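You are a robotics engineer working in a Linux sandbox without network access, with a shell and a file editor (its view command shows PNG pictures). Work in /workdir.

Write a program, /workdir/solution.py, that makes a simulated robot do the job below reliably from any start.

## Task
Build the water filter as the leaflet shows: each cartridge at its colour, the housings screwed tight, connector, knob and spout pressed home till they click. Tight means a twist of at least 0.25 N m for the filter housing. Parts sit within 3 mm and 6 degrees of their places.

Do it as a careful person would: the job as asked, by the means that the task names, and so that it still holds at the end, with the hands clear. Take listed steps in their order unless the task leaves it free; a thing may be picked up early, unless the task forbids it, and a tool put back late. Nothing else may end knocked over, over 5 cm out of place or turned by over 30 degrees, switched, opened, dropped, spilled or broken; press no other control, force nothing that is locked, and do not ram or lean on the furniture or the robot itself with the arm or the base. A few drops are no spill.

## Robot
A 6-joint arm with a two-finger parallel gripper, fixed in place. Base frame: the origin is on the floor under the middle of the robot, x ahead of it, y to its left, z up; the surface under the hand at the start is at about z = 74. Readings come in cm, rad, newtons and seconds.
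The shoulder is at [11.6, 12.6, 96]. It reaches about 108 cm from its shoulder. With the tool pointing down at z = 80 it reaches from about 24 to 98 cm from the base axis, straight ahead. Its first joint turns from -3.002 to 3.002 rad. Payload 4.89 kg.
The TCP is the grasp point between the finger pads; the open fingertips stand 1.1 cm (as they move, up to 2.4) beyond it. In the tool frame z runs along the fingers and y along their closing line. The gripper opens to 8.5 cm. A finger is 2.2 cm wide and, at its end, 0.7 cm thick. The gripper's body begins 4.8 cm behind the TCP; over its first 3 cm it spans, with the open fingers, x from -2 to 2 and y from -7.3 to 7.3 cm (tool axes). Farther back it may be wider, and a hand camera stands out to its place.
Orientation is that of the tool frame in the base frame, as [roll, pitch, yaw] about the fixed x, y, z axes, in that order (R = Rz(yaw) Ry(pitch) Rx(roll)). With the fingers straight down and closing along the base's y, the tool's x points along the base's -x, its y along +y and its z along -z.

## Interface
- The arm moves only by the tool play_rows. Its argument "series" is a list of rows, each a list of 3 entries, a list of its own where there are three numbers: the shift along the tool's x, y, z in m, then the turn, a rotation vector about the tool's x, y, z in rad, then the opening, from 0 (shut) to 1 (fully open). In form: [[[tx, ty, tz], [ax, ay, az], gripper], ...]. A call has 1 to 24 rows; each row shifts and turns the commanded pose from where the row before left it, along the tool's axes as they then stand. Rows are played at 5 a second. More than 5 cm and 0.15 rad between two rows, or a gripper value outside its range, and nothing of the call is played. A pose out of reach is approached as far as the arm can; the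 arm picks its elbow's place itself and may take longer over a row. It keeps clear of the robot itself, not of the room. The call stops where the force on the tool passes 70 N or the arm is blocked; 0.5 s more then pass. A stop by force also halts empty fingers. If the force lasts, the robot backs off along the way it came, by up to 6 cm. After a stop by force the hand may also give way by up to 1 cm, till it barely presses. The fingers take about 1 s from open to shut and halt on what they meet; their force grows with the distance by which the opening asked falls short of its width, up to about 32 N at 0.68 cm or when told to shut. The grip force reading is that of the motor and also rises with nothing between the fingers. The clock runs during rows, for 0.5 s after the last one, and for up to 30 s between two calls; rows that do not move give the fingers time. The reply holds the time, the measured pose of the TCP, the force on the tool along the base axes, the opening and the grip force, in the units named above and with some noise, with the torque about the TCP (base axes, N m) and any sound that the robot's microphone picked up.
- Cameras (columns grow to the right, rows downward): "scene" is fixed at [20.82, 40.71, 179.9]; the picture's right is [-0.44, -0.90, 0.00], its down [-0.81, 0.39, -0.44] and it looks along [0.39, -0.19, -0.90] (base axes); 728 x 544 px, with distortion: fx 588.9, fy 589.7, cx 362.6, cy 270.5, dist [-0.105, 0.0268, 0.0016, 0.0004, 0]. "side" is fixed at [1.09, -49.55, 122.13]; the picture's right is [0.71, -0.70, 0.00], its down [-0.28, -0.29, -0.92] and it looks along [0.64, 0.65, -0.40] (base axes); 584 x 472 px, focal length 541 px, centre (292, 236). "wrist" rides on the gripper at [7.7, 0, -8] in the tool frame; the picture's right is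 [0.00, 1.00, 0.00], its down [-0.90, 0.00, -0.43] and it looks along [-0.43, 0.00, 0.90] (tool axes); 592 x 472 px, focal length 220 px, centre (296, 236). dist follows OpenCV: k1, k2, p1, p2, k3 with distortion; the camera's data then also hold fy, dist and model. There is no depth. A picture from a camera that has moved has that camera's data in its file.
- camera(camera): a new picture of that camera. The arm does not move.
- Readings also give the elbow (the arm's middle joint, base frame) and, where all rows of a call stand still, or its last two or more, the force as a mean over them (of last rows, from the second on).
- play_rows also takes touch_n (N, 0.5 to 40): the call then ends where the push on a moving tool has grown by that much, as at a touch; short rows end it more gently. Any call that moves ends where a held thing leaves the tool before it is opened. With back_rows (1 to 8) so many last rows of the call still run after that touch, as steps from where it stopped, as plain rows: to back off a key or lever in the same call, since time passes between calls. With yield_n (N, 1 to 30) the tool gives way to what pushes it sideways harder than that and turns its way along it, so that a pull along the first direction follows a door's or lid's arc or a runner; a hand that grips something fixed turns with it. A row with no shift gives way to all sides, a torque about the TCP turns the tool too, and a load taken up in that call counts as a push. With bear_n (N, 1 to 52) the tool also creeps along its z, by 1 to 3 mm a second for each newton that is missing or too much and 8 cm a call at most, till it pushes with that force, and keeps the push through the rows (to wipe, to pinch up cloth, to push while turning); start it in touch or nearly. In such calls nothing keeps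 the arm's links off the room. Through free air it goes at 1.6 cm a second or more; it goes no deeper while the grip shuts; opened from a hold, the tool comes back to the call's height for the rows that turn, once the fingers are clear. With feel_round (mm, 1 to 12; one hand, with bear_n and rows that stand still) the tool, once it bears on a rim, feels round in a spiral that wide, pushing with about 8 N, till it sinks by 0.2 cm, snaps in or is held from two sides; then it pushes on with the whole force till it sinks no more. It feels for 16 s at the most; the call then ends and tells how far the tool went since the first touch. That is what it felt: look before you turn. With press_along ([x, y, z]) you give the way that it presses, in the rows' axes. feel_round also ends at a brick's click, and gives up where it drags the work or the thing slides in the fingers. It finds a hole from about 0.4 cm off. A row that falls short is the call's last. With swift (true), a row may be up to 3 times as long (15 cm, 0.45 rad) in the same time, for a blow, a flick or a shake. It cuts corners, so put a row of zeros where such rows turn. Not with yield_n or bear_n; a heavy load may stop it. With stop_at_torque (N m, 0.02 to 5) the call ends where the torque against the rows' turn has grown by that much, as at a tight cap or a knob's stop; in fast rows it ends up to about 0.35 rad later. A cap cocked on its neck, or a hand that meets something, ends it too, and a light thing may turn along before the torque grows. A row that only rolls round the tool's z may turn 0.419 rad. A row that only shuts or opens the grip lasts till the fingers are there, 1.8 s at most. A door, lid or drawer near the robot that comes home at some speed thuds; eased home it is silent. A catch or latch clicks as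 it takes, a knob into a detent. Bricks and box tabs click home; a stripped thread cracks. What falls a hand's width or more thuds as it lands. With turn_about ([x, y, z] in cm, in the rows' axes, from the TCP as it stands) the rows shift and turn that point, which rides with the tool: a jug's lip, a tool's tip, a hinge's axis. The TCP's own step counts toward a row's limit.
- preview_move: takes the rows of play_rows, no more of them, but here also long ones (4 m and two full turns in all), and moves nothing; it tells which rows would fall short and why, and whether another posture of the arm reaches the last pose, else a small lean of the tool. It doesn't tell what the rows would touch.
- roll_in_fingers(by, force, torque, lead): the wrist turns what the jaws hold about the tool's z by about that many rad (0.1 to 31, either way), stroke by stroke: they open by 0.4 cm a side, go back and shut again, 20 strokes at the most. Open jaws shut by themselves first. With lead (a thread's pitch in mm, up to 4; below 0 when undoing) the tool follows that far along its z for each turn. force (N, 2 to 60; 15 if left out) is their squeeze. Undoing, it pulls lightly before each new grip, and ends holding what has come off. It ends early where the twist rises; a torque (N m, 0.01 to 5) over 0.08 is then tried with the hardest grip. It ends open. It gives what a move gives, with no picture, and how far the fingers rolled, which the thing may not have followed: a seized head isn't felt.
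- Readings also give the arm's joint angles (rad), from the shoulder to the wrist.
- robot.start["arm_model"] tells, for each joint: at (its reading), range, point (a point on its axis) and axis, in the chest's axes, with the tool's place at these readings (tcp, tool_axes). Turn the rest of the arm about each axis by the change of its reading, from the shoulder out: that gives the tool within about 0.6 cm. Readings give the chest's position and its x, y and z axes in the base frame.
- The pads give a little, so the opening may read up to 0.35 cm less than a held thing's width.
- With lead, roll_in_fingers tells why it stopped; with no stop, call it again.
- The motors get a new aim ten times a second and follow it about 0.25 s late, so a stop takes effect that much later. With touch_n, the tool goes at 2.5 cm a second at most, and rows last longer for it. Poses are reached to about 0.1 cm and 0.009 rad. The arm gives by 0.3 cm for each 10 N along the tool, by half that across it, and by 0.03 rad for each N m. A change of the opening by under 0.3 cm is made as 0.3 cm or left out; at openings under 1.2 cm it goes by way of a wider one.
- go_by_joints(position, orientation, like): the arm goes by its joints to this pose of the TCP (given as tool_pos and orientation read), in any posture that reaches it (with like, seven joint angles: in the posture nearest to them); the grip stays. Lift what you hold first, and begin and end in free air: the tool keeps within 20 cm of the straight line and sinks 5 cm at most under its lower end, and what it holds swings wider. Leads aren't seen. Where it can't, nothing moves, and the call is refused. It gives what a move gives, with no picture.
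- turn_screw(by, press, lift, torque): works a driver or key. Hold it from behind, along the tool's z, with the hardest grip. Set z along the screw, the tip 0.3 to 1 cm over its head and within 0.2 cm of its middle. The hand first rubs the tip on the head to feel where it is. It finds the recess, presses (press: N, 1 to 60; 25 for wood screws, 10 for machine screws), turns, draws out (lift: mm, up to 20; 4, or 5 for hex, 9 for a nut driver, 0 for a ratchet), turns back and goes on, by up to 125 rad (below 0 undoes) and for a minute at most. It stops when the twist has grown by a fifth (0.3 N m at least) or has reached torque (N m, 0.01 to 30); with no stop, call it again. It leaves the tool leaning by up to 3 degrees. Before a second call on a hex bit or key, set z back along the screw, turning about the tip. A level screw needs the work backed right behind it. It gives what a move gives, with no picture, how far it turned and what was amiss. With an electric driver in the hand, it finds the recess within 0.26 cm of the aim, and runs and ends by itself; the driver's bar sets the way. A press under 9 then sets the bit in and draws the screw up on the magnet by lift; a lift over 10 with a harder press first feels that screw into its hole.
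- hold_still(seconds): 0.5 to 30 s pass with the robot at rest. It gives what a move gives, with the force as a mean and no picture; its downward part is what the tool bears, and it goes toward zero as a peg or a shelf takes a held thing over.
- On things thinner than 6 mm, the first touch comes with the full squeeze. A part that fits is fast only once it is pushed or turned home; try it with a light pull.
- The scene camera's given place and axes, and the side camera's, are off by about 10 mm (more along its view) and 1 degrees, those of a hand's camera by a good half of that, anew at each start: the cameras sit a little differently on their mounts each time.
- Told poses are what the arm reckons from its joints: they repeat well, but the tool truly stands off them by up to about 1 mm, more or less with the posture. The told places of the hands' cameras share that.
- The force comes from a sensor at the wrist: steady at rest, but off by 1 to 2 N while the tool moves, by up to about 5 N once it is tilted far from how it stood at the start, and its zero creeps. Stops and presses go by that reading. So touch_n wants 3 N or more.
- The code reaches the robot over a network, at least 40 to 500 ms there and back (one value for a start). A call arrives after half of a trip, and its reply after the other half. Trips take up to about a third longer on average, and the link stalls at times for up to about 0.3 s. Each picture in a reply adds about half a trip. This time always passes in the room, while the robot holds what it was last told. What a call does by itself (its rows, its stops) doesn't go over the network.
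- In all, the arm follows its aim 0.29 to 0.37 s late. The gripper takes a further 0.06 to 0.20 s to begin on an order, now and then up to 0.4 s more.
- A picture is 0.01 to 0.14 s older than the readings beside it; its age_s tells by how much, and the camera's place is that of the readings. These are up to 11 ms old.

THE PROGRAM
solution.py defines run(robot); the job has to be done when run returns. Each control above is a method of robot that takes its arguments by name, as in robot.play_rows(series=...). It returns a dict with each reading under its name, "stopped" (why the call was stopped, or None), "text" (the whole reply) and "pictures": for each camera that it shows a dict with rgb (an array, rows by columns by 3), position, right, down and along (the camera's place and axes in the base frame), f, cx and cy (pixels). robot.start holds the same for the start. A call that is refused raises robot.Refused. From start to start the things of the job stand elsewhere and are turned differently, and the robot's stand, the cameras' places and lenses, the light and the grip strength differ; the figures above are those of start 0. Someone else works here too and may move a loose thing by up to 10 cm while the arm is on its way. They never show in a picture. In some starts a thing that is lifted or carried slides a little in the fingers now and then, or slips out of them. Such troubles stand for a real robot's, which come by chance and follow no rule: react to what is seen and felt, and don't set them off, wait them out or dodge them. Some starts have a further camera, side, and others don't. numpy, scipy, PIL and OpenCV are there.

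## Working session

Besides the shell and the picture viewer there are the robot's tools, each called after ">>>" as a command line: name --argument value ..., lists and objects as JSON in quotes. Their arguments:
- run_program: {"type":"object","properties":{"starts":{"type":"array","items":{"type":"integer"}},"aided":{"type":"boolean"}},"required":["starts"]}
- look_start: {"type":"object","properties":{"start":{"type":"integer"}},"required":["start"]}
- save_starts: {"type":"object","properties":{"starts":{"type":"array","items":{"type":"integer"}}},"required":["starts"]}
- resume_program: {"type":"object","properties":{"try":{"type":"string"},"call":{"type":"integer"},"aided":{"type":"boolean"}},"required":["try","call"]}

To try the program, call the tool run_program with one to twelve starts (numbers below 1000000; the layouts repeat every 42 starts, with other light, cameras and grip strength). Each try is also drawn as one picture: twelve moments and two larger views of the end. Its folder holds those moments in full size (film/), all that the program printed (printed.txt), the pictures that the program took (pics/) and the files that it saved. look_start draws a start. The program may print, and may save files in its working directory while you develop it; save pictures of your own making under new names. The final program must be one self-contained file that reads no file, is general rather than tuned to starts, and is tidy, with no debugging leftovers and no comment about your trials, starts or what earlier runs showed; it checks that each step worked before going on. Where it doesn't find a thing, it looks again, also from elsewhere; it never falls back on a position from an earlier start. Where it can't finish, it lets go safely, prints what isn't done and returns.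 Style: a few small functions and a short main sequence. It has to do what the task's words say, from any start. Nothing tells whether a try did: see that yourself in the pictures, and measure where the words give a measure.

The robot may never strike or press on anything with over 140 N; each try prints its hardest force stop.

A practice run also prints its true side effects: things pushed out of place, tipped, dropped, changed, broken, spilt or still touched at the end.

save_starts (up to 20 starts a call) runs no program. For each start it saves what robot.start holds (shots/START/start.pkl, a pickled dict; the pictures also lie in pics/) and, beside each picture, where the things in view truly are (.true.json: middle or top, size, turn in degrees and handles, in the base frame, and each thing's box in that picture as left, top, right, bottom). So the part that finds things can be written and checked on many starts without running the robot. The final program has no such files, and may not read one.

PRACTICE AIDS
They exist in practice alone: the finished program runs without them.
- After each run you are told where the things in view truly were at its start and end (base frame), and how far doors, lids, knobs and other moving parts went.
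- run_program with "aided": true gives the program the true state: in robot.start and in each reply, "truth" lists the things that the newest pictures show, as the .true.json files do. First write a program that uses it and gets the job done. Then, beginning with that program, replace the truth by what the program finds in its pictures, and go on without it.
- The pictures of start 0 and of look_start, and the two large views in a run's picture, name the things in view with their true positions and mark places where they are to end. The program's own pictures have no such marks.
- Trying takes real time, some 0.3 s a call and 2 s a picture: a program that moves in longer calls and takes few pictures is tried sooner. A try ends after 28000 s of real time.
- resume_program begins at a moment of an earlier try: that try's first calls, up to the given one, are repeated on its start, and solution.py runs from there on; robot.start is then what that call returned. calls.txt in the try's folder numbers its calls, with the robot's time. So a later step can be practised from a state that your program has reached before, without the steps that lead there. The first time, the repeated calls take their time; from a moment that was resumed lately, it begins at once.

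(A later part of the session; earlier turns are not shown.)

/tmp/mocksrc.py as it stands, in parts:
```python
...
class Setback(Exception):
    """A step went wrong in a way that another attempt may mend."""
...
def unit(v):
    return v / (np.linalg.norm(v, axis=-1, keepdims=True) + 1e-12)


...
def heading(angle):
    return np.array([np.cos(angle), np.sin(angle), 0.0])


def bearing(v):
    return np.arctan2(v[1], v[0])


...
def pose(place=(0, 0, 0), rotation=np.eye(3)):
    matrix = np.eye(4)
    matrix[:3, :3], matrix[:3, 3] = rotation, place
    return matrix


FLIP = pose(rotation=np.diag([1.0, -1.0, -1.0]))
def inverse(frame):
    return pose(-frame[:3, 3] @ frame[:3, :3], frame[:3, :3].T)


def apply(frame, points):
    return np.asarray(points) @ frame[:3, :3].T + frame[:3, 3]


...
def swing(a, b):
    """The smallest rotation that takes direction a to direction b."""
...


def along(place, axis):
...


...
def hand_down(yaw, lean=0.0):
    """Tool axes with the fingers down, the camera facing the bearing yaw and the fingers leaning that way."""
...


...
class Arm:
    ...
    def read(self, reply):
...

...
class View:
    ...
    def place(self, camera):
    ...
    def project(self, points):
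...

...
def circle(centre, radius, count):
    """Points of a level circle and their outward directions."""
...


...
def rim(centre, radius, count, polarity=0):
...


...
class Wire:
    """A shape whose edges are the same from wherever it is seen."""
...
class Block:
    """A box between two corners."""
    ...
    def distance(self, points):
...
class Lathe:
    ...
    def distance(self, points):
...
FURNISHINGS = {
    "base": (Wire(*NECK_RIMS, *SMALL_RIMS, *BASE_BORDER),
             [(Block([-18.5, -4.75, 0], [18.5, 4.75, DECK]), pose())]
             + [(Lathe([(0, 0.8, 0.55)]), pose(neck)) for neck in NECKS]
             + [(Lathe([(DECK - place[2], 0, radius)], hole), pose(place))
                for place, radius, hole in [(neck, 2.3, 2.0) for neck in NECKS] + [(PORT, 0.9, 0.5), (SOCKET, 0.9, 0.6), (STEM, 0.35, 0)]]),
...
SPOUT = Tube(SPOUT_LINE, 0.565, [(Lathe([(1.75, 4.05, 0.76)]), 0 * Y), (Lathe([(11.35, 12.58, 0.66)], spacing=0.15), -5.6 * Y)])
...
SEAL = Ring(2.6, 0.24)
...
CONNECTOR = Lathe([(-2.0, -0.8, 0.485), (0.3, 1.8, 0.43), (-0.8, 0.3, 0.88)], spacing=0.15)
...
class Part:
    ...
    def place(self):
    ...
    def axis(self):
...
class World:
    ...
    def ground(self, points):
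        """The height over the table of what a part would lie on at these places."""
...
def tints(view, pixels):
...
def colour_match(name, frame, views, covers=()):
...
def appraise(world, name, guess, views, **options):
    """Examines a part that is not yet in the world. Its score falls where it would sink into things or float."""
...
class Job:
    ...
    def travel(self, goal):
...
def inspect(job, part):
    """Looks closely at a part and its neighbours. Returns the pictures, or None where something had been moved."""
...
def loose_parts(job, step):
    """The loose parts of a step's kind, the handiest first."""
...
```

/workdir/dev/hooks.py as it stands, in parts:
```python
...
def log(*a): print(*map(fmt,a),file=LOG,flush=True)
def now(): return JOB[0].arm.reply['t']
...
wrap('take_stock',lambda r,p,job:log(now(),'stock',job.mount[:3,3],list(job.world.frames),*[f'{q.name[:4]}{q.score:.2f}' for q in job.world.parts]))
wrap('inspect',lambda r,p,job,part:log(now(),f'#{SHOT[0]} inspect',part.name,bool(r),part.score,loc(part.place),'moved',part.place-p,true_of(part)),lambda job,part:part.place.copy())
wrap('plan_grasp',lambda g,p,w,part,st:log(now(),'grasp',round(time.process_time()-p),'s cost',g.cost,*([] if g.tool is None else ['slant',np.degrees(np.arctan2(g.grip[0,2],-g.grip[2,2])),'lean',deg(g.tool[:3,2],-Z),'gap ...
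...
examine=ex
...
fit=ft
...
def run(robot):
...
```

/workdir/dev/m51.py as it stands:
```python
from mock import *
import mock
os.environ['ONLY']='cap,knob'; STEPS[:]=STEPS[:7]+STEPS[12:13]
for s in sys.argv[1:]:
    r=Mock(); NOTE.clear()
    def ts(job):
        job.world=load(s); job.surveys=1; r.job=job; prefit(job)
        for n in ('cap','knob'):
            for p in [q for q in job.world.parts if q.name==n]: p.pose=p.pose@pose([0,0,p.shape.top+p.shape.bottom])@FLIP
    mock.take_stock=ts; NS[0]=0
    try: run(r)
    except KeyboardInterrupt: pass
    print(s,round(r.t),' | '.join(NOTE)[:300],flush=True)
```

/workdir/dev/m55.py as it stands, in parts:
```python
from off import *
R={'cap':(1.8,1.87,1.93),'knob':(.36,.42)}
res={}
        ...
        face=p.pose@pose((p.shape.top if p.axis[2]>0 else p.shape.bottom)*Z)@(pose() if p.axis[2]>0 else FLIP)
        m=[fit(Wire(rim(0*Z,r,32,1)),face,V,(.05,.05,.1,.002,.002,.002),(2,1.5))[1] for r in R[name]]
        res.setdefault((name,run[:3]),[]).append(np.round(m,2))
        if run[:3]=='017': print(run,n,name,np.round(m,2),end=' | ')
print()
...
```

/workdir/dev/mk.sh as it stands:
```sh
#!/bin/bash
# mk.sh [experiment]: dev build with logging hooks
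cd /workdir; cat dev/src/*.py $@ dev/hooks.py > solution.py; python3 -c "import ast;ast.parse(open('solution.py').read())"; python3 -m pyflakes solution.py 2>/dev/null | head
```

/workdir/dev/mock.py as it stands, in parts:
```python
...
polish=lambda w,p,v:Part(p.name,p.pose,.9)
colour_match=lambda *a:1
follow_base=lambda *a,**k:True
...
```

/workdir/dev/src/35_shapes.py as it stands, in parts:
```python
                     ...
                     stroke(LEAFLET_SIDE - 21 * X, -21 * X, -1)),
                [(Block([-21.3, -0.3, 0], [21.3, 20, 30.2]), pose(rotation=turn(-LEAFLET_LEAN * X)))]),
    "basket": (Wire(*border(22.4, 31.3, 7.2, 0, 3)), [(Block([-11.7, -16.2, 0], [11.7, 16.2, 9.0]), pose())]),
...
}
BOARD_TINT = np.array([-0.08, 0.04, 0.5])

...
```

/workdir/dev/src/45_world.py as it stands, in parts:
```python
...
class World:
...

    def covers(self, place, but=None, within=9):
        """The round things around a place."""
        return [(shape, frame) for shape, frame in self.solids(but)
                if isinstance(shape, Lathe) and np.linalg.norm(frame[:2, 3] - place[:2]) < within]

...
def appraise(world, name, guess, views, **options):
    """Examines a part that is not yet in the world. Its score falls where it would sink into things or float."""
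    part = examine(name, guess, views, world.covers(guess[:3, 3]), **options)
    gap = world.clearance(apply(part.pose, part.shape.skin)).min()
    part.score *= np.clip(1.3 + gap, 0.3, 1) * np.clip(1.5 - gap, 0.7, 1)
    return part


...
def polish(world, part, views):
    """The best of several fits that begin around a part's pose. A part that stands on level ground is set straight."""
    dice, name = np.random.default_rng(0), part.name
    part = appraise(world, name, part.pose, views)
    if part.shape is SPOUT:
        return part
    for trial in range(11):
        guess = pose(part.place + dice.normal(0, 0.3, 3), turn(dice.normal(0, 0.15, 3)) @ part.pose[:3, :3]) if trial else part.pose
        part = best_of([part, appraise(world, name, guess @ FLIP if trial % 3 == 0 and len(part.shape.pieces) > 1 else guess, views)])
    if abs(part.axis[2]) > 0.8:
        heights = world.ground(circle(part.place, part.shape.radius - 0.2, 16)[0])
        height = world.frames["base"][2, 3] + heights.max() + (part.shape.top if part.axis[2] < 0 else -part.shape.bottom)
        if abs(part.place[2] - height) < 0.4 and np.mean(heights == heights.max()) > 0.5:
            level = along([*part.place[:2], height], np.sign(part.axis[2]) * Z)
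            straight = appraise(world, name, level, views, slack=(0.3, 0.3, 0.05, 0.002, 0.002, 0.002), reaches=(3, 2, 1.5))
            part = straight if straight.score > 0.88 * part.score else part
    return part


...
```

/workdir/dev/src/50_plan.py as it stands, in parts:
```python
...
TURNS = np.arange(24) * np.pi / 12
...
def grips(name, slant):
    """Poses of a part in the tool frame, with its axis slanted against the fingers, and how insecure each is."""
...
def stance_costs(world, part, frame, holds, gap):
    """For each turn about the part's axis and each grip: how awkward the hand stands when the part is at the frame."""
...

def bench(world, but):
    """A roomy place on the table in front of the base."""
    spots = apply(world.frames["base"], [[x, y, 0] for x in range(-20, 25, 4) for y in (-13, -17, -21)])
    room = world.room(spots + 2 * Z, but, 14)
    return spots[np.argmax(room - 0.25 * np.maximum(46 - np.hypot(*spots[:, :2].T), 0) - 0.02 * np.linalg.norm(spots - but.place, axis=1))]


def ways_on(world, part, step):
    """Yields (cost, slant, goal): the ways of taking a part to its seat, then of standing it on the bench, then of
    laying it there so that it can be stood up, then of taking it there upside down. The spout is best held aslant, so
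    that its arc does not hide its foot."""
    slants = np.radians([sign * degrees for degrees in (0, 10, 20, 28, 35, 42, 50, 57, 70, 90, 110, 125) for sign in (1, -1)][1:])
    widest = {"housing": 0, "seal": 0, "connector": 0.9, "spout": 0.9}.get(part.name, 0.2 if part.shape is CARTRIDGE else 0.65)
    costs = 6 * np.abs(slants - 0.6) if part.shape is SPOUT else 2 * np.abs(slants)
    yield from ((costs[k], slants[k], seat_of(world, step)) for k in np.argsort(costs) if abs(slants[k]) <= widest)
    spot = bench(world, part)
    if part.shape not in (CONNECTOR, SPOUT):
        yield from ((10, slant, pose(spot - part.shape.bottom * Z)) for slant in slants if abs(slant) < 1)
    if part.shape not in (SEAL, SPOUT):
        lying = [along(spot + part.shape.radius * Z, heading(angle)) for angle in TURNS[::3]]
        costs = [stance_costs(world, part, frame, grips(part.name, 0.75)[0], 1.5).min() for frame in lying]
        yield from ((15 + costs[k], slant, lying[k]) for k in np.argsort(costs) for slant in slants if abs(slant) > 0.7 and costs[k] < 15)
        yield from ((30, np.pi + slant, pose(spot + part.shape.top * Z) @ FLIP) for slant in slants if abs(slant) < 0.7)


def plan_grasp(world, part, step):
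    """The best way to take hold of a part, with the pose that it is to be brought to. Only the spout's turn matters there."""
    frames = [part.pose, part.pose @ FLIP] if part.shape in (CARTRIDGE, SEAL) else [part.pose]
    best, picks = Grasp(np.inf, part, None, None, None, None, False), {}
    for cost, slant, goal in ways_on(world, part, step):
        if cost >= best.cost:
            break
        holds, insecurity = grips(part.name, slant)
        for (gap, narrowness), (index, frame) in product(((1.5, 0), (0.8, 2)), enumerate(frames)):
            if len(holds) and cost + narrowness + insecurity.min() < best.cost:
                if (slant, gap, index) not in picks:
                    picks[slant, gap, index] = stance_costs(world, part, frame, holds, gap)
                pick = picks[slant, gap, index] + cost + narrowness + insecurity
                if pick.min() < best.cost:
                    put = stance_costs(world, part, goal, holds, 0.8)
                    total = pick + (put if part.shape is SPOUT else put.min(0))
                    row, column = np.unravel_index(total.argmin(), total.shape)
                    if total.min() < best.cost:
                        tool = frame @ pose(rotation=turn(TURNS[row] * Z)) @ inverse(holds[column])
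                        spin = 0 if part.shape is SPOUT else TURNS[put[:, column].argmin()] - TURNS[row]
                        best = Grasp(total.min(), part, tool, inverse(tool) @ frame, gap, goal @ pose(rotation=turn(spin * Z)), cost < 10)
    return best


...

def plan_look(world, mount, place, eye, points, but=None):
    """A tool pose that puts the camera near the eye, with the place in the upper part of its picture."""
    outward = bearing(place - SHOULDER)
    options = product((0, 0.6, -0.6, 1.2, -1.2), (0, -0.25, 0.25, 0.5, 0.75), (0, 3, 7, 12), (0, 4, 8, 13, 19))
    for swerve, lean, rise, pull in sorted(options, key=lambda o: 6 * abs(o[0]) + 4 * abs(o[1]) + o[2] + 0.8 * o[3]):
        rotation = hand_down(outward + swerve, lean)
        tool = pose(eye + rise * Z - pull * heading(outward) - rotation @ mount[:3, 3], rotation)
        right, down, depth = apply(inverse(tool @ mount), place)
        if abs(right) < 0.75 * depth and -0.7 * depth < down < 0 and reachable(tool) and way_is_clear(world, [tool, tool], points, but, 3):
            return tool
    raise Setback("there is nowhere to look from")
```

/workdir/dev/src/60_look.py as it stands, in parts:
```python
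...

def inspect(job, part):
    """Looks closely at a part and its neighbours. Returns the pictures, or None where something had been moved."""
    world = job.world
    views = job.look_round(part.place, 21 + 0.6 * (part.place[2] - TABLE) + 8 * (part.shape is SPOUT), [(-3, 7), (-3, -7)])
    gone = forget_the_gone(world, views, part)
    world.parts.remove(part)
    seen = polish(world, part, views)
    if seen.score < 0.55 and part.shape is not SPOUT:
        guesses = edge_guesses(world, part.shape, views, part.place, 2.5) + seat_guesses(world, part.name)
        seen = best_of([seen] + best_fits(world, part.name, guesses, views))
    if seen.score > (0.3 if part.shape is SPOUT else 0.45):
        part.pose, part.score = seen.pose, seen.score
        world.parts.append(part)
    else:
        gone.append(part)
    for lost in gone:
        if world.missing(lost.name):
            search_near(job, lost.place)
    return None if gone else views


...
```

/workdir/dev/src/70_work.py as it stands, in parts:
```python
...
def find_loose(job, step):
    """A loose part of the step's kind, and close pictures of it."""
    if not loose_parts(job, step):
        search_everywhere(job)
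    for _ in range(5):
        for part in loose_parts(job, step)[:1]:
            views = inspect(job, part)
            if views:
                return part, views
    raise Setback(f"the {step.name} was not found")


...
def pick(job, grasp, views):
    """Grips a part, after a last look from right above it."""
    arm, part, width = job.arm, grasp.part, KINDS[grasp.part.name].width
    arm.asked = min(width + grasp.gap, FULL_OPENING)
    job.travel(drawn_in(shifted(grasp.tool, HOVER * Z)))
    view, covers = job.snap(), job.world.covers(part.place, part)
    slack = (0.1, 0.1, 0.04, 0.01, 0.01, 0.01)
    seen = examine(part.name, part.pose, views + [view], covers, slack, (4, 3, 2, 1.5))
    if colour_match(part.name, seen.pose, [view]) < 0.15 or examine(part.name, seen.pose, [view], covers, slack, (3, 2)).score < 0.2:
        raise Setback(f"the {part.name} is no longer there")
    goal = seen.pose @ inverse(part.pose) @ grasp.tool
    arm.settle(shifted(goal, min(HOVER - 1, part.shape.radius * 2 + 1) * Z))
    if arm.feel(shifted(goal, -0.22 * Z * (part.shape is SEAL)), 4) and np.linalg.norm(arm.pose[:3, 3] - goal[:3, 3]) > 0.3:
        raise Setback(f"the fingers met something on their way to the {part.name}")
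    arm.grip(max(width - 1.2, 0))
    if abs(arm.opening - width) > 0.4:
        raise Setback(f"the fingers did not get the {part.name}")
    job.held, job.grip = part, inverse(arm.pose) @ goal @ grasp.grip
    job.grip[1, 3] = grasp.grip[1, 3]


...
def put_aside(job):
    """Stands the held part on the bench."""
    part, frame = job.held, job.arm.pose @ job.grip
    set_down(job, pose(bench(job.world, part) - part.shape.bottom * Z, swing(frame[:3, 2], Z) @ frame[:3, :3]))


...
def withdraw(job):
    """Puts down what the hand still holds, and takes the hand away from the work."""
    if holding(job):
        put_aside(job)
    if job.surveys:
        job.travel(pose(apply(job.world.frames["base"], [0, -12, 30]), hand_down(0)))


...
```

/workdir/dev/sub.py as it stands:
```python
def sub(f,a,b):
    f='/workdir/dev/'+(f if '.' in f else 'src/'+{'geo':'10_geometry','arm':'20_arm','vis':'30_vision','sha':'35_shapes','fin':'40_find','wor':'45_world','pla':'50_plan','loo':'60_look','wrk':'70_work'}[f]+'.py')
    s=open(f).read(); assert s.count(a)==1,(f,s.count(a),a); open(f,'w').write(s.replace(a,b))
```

View /workdir/pics/a.png

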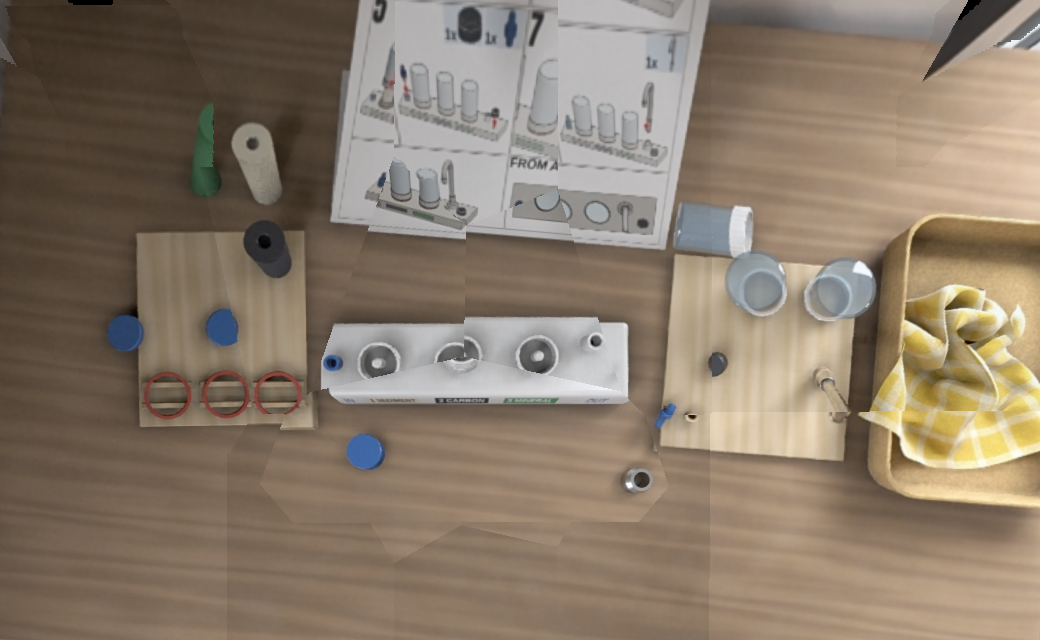

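```bash
cd /workdir/dev; python3 - <<'EOF'
from sub import sub
sub('sha','Block([-21.3, -0.3, 0], [21.3, 20, 30.2])','Block([-21.3, -0.3, 0], [21.3, 40, 30.2])')
sub('wor','''    def covers(self, place, but=None, within=9):''','''    def behind_leaflet(self, place, eye):
        if "leaflet" not in self.frames:
            return False
        block, frame = FURNISHINGS["leaflet"][1][0]
        return block.distance(apply(inverse(self.frames["leaflet"] @ frame), np.linspace(place, eye, 40))).min() < 0

    def covers(self, place, but=None, within=9):''')
sub('wor','''    part = examine(name, guess, views, world.covers(guess[:3, 3]), **options)
''','''    views = [view for view in views if not world.behind_leaflet(guess[:3, 3], view.eye)]
    part = examine(name, guess, views, world.covers(guess[:3, 3]), **options)
''')
sub('wor','''    if abs(part.axis[2]) > 0.8:
        heights = world.ground(circle(part.place, part.shape.radius - 0.2, 16)[0])
        height = world.frames["base"][2, 3] + heights.max() + (part.shape.top if part.axis[2] < 0 else -part.shape.bottom)
        if abs(part.place[2] - height) < 0.4 and np.mean(heights == heights.max()) > 0.5:
            level = along([*part.place[:2], height], np.sign(part.axis[2]) * Z)
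            straight = appraise(world, name, level, views, slack=(0.3, 0.3, 0.05, 0.002, 0.002, 0.002), reaches=(3, 2, 1.5))
            part = straight if straight.score > 0.88 * part.score else part
    return part
''','''    if abs(part.axis[2]) > 0.8 or name in HOLLOWS and abs(part.axis[2]) < 0.25:
        rotation = swing(Z, unit(part.axis * (Z if abs(part.axis[2]) > 0.8 else X + Y)))
        heights = world.ground(circle(part.place, part.shape.radius - 0.2, 16)[0])
        height = world.frames["base"][2, 3] + heights.max() - (part.shape.skin @ rotation[2]).min()
        if abs(part.place[2] - height) < 0.4 and np.mean(heights == heights.max()) > 0.5:
            level = pose([*part.place[:2], height], rotation)
            straight = appraise(world, name, level, views, slack=(0.3, 0.3, 0.05, 0.002, 0.002, 0.1), reaches=(3, 2, 1.5))
            part = straight if straight.score > 0.88 * part.score else part
    return part


def hollowness(part, views):
    """How much darker the upper face of a cap or knob is inside the rim of its hollow than on that rim."""
    face = part.shape.top if part.axis[2] > 0 else part.shape.bottom
    inner, outer = (apply(part.pose, circle(face * Z, radius, 32)[0]) for radius in HOLLOWS[part.name])
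    return np.median([tints(view, view.project(outer))[:, 2] - tints(view, view.project(inner))[:, 2] for view in views])
''')
sub('sha','BOARD_TINT =','HOLLOWS = {"cap": (1.75, 2.05), "knob": (0.12, 0.8)}\nSHINY = ("collar", "spout")\nBOARD_TINT =')
sub('pla','''        yield from ((10, slant, pose(spot - part.shape.bottom * Z)) for slant in slants if abs(slant) < 1)''','''        yield from ((10 + 10 * (part.axis[2] > 0.95), slant, pose(spot - part.shape.bottom * Z)) for slant in slants if abs(slant) < 1)''')
sub('pla','(15 + costs[k], slant, lying[k])','(25 + costs[k], slant, lying[k])')
sub('pla','((30, np.pi + slant,','((50, np.pi + slant,')
sub('pla','''    raise Setback("there is nowhere to look from")
''','''    return rest_pose(world)
''')
sub('pla','''def plan_look(world, mount, place, eye, points, but=None):
    """A tool pose that puts the camera near the eye, with the place in the upper part of its picture."""''','''def rest_pose(world):
    return pose(apply(world.frames["base"], [0, -12, 30]), hand_down(bearing(world.frames["base"][:3, 1])))


def plan_look(world, mount, place, eye, points, but=None):
    """A tool pose that puts the camera near the eye, if possible with the place in the upper part of its picture."""''')
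sub('wrk','job.travel(pose(apply(job.world.frames["base"], [0, -12, 30]), hand_down(0)))','job.travel(rest_pose(job.world))')
sub('wrk','''    if colour_match(part.name, seen.pose, [view]) < 0.15 or examine(part.name, seen.pose, [view], covers, slack, (3, 2)).score < 0.2:
        raise''','''    if examine(part.name, seen.pose, [view], covers, slack, (3, 2)).score < 0.22 and not part.snags:
        part.snags += 1
        raise''')
sub('wrk','''    for _ in range(5):
        for part in loose_parts(job, step)[:1]:
            views = inspect(job, part)
''','''    for offsets in ([(-3, 7), (-3, -7)], [(-11, -4), (2, 5)]) * 3:
        for part in loose_parts(job, step)[:1]:
            views = inspect(job, part, offsets)
''')
sub('loo','def inspect(job, part):','def inspect(job, part, offsets):')
sub('loo','8 * (part.shape is SPOUT), [(-3, 7), (-3, -7)])','8 * (part.shape is SPOUT), offsets)')
sub('loo','seen.score > (0.3 if part.shape is SPOUT else 0.45)','seen.score > (0.3 if part.name in SHINY else 0.45)')
sub('hooks.py','lambda r,p,job,part:log(now(),f\'#{SHOT[0]} inspect\'','lambda r,p,job,part,*a:log(now(),f\'#{SHOT[0]} inspect\'')
sub('hooks.py','lambda job,part:part.place.copy()','lambda job,part,*a:part.place.copy()')
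s=open('m55.py').read()
s=s.replace("m=[fit(Wire(rim(0*Z,r,32,1)),face,V,(.05,.05,.1,.002,.002,.002),(2,1.5))[1] for r in R[name]]","m=[]\n        for r in R[name]: HOLLOWS[name]=r; m.append(hollowness(p,V))")
s=s.replace("R={'cap':(1.8,1.87,1.93),'knob':(.36,.42)}","R={'cap':((1.75,2.05),(1.65,2.03),(1.8,2.02)),'knob':((.12,.8),)}").replace("print(run,n,name,","print(run[9:],n,name,")
open('m55.py','w').write(s)
EOF
timeout 500 python3 m55.py
```

```text
14 28 cap [0.01 0.01 0.  ] | 14 36 cap [0.6  0.47 0.55] | 14 38 knob [-0.] | 15 28 cap [0.01 0.01 0.01] | 15 36 cap [0.55 0.49 0.51] | 15 38 knob [0.01] | 15 50 knob [1.91] | 15 54 knob [1.88] | 16 37 cap [0.   0.01 0.  ] | 16 41 cap [0.01 0.01 0.01] | 16 49 cap [0.53 0.51 0.47] | 16 51 knob [0.] | 28 28 cap [0.01 0.   0.01] | 28 36 cap [0.53 0.45 0.46] | 36 28 cap [0.01 0.01 0.01] | 36 36 cap [0.58 0.64 0.51] | 36 38 knob [0.] | 36 46 knob [2.29] | 
('cap', '016') 36 [0.03 0.03 0.02] [0.009 0.009 0.008]
('knob', '016') 11 [0.01] [-0.003]
```

```bash
cd /workdir/dev; python3 - <<'EOF'
from sub import sub
sub('loo','''    if seen.score > (0.3 if part.name in SHINY else 0.45):
''','''    if part.name in HOLLOWS and abs(seen.axis[2]) > 0.7 and (hollowness(seen, views) > 0.25) != (seen.axis[2] < 0):
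        seen.pose = seen.pose @ pose((part.shape.top + part.shape.bottom) * Z) @ FLIP
    if seen.score > (0.3 if part.name in SHINY else 0.45):
''')
sub('mock.py','colour_match=lambda *a:1','hollowness=lambda p,v:1.0*(p.axis[2]<0)')
EOF
(timeout 400 python3 mock.py 4 & timeout 400 python3 m51.py 1; wait) | cut -c1-300 | head -8; ./mk.sh
```

```text
   SETBACK fit_part knob the knob could not be taken the right way up
The filter is built.
4 sim 829 calls 350 pics 110 cpu 52 sedi:up c17 b50 l44 | mine:up c21 b-20 l20 | (11s 3) | (8s 3) | (7s 4) | conn:lie c27 b-90 l12 | conn:seat c8 b-42 l48 | coll:seat c4 b-10 l10 | spou:seat c3 b-28 l32
   SETBACK fit_part knob the knob could not be taken the right way up
   SETBACK pick knob a move was cut short (the arm fell short)
1 659 cap:lie c34 b-125 l55 | cap:lie c34 b-125 l55 | cap:lie c35 b-125 l55 | cap:seat c8 b-35 l55 | (6s 51) | knob:lie c51 b-180 l0 | knob:lie c51 b-180 l0 | knob:lie c51 b-180 l0 | knob:lie c51 b-180 l0 | knob:lie c51 b-180 l0 | knob:lie c51 b-180 l0 | knob:lie c51 b-180 l0 | knob:lie c51 b180 l0 
```

```bash
cd /workdir/dev; cat > m58.py <<'EOF'
import mock,sys
from mock import *
_p=mock.plan_grasp; N=[0]
def pg(w,p,st):
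    if p.name=='knob':
        N[0]+=1
        if N[0]==2:
            spot=bench(w,p); print('spot',spot,'place',p.place,p.axis,w.frames['base'][2,3])
            h,c=grips('knob',np.radians(125)); a=stance_costs(w,p,p.pose,h,1.5)
            print(np.isfinite(a).any(0).sum(),a.min().round(1),[round(float((a.min(0)+stance_costs(w,p,along(spot+p.shape.radius*Z,heading(t)),h,.8).min(0)).min()),1) for t in TURNS[::3]])
            print([round(float(stance_costs(w,p,along(spot+p.shape.radius*Z,heading(t)),grips('knob',.75)[0],1.5).min()),1) for t in TURNS[::3]])
            raise KeyboardInterrupt
    return _p(w,p,st)
mock.plan_grasp=pg; sys.argv=['',1]
exec(open('m51.py').read().split('import mock')[1])
EOF
timeout 300 python3 m58.py | cut -c1-200 | head -4
```

```text
spot [43.14  4.91 73.91] place [43.14  4.91 74.67] [ 0.  0. -1.] 73.86582789385342
8 3.5 [inf, inf, 5.3, 6.1, inf, 5.4, inf, inf]
[2.2, 2.3, inf, inf, inf, inf, 2.1, 2.6]
1 169 cap:lie c34 b-125 l55 | cap:lie c34 b-125 l55 | cap:lie c35 b-125 l55 | cap:seat c8 b-35 l55 | (7s 51) | knob:lie c51 b-180 l0
```

```bash
cd /workdir/dev; python3 - <<'EOF'
from sub import sub
sub('pla','''def bench(world, but):
    """A roomy place on the table in front of the base."""''','''def bench(world, but):
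    """Places on the table in front of the base, the roomiest first."""''')
sub('pla','''    return spots[np.argmax(room - 0.25 * np.maximum(46 - np.hypot(*spots[:, :2].T), 0) - 0.02 * np.linalg.norm(spots - but.place, axis=1))]''',
'''    return spots[np.argsort(0.25 * np.maximum(46 - np.hypot(*spots[:, :2].T), 0) + 0.02 * np.linalg.norm(spots - but.place, axis=1) - room)]''')
s=open('src/50_plan.py').read()
a=s.index('    spot = bench(world, part)'); b=s.index('def plan_grasp')
s=s[:a]+'''    spots = bench(world, part)
    if part.shape not in (CONNECTOR, SPOUT):
        yield from ((10 + 10 * (part.axis[2] > 0.95), slant, pose(spots[0] - part.shape.bottom * Z)) for slant in slants if abs(slant) < 1)
    if part.shape not in (SEAL, SPOUT):
        for least, spot in zip((25, 40, 55, 70), spots[::3]):
            lying = [along(spot + part.shape.radius * Z, heading(angle)) for angle in TURNS[::3]]
            costs = [stance_costs(world, part, frame, grips(part.name, 0.75)[0], 1.5).min() for frame in lying]
            yield from ((least + costs[k], slant, lying[k]) for k in np.argsort(costs) for slant in slants if abs(slant) > 0.7 and costs[k] < 15)
        yield from ((90, np.pi + slant, pose(spots[0] + part.shape.top * Z) @ FLIP) for slant in slants if abs(slant) < 0.7)


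'''+s[b:]
open('src/50_plan.py','w').write(s)
sub('wrk','bench(job.world, part) -','bench(job.world, part)[0] -')
EOF
(timeout 400 python3 mock.py 7 & timeout 400 python3 m51.py 1; wait) | cut -c1-300 | head -8; ./mk.sh
```

```text
The filter is built.
1 222 cap:lie c34 b-125 l55 | cap:lie c34 b-125 l55 | cap:lie c35 b-125 l55 | cap:seat c8 b-35 l55 | knob:lie c49 b-125 l55 | knob:seat c7 b-35 l55
The filter is built.
7 sim 864 calls 364 pics 114 cpu 63 mine:up c21 b-20 l20 | (8s 3) | (11s 3) | (11s 4) | hous:lie c29 b-90 l4 | hous:up c15 b-35 l55 | conn:lie c28 b90 l12 | conn:seat c9 b-42 l48 | (6s 4) | coll:seat c4 b-0 l0 | spou:seat c3 b-28 l32
```

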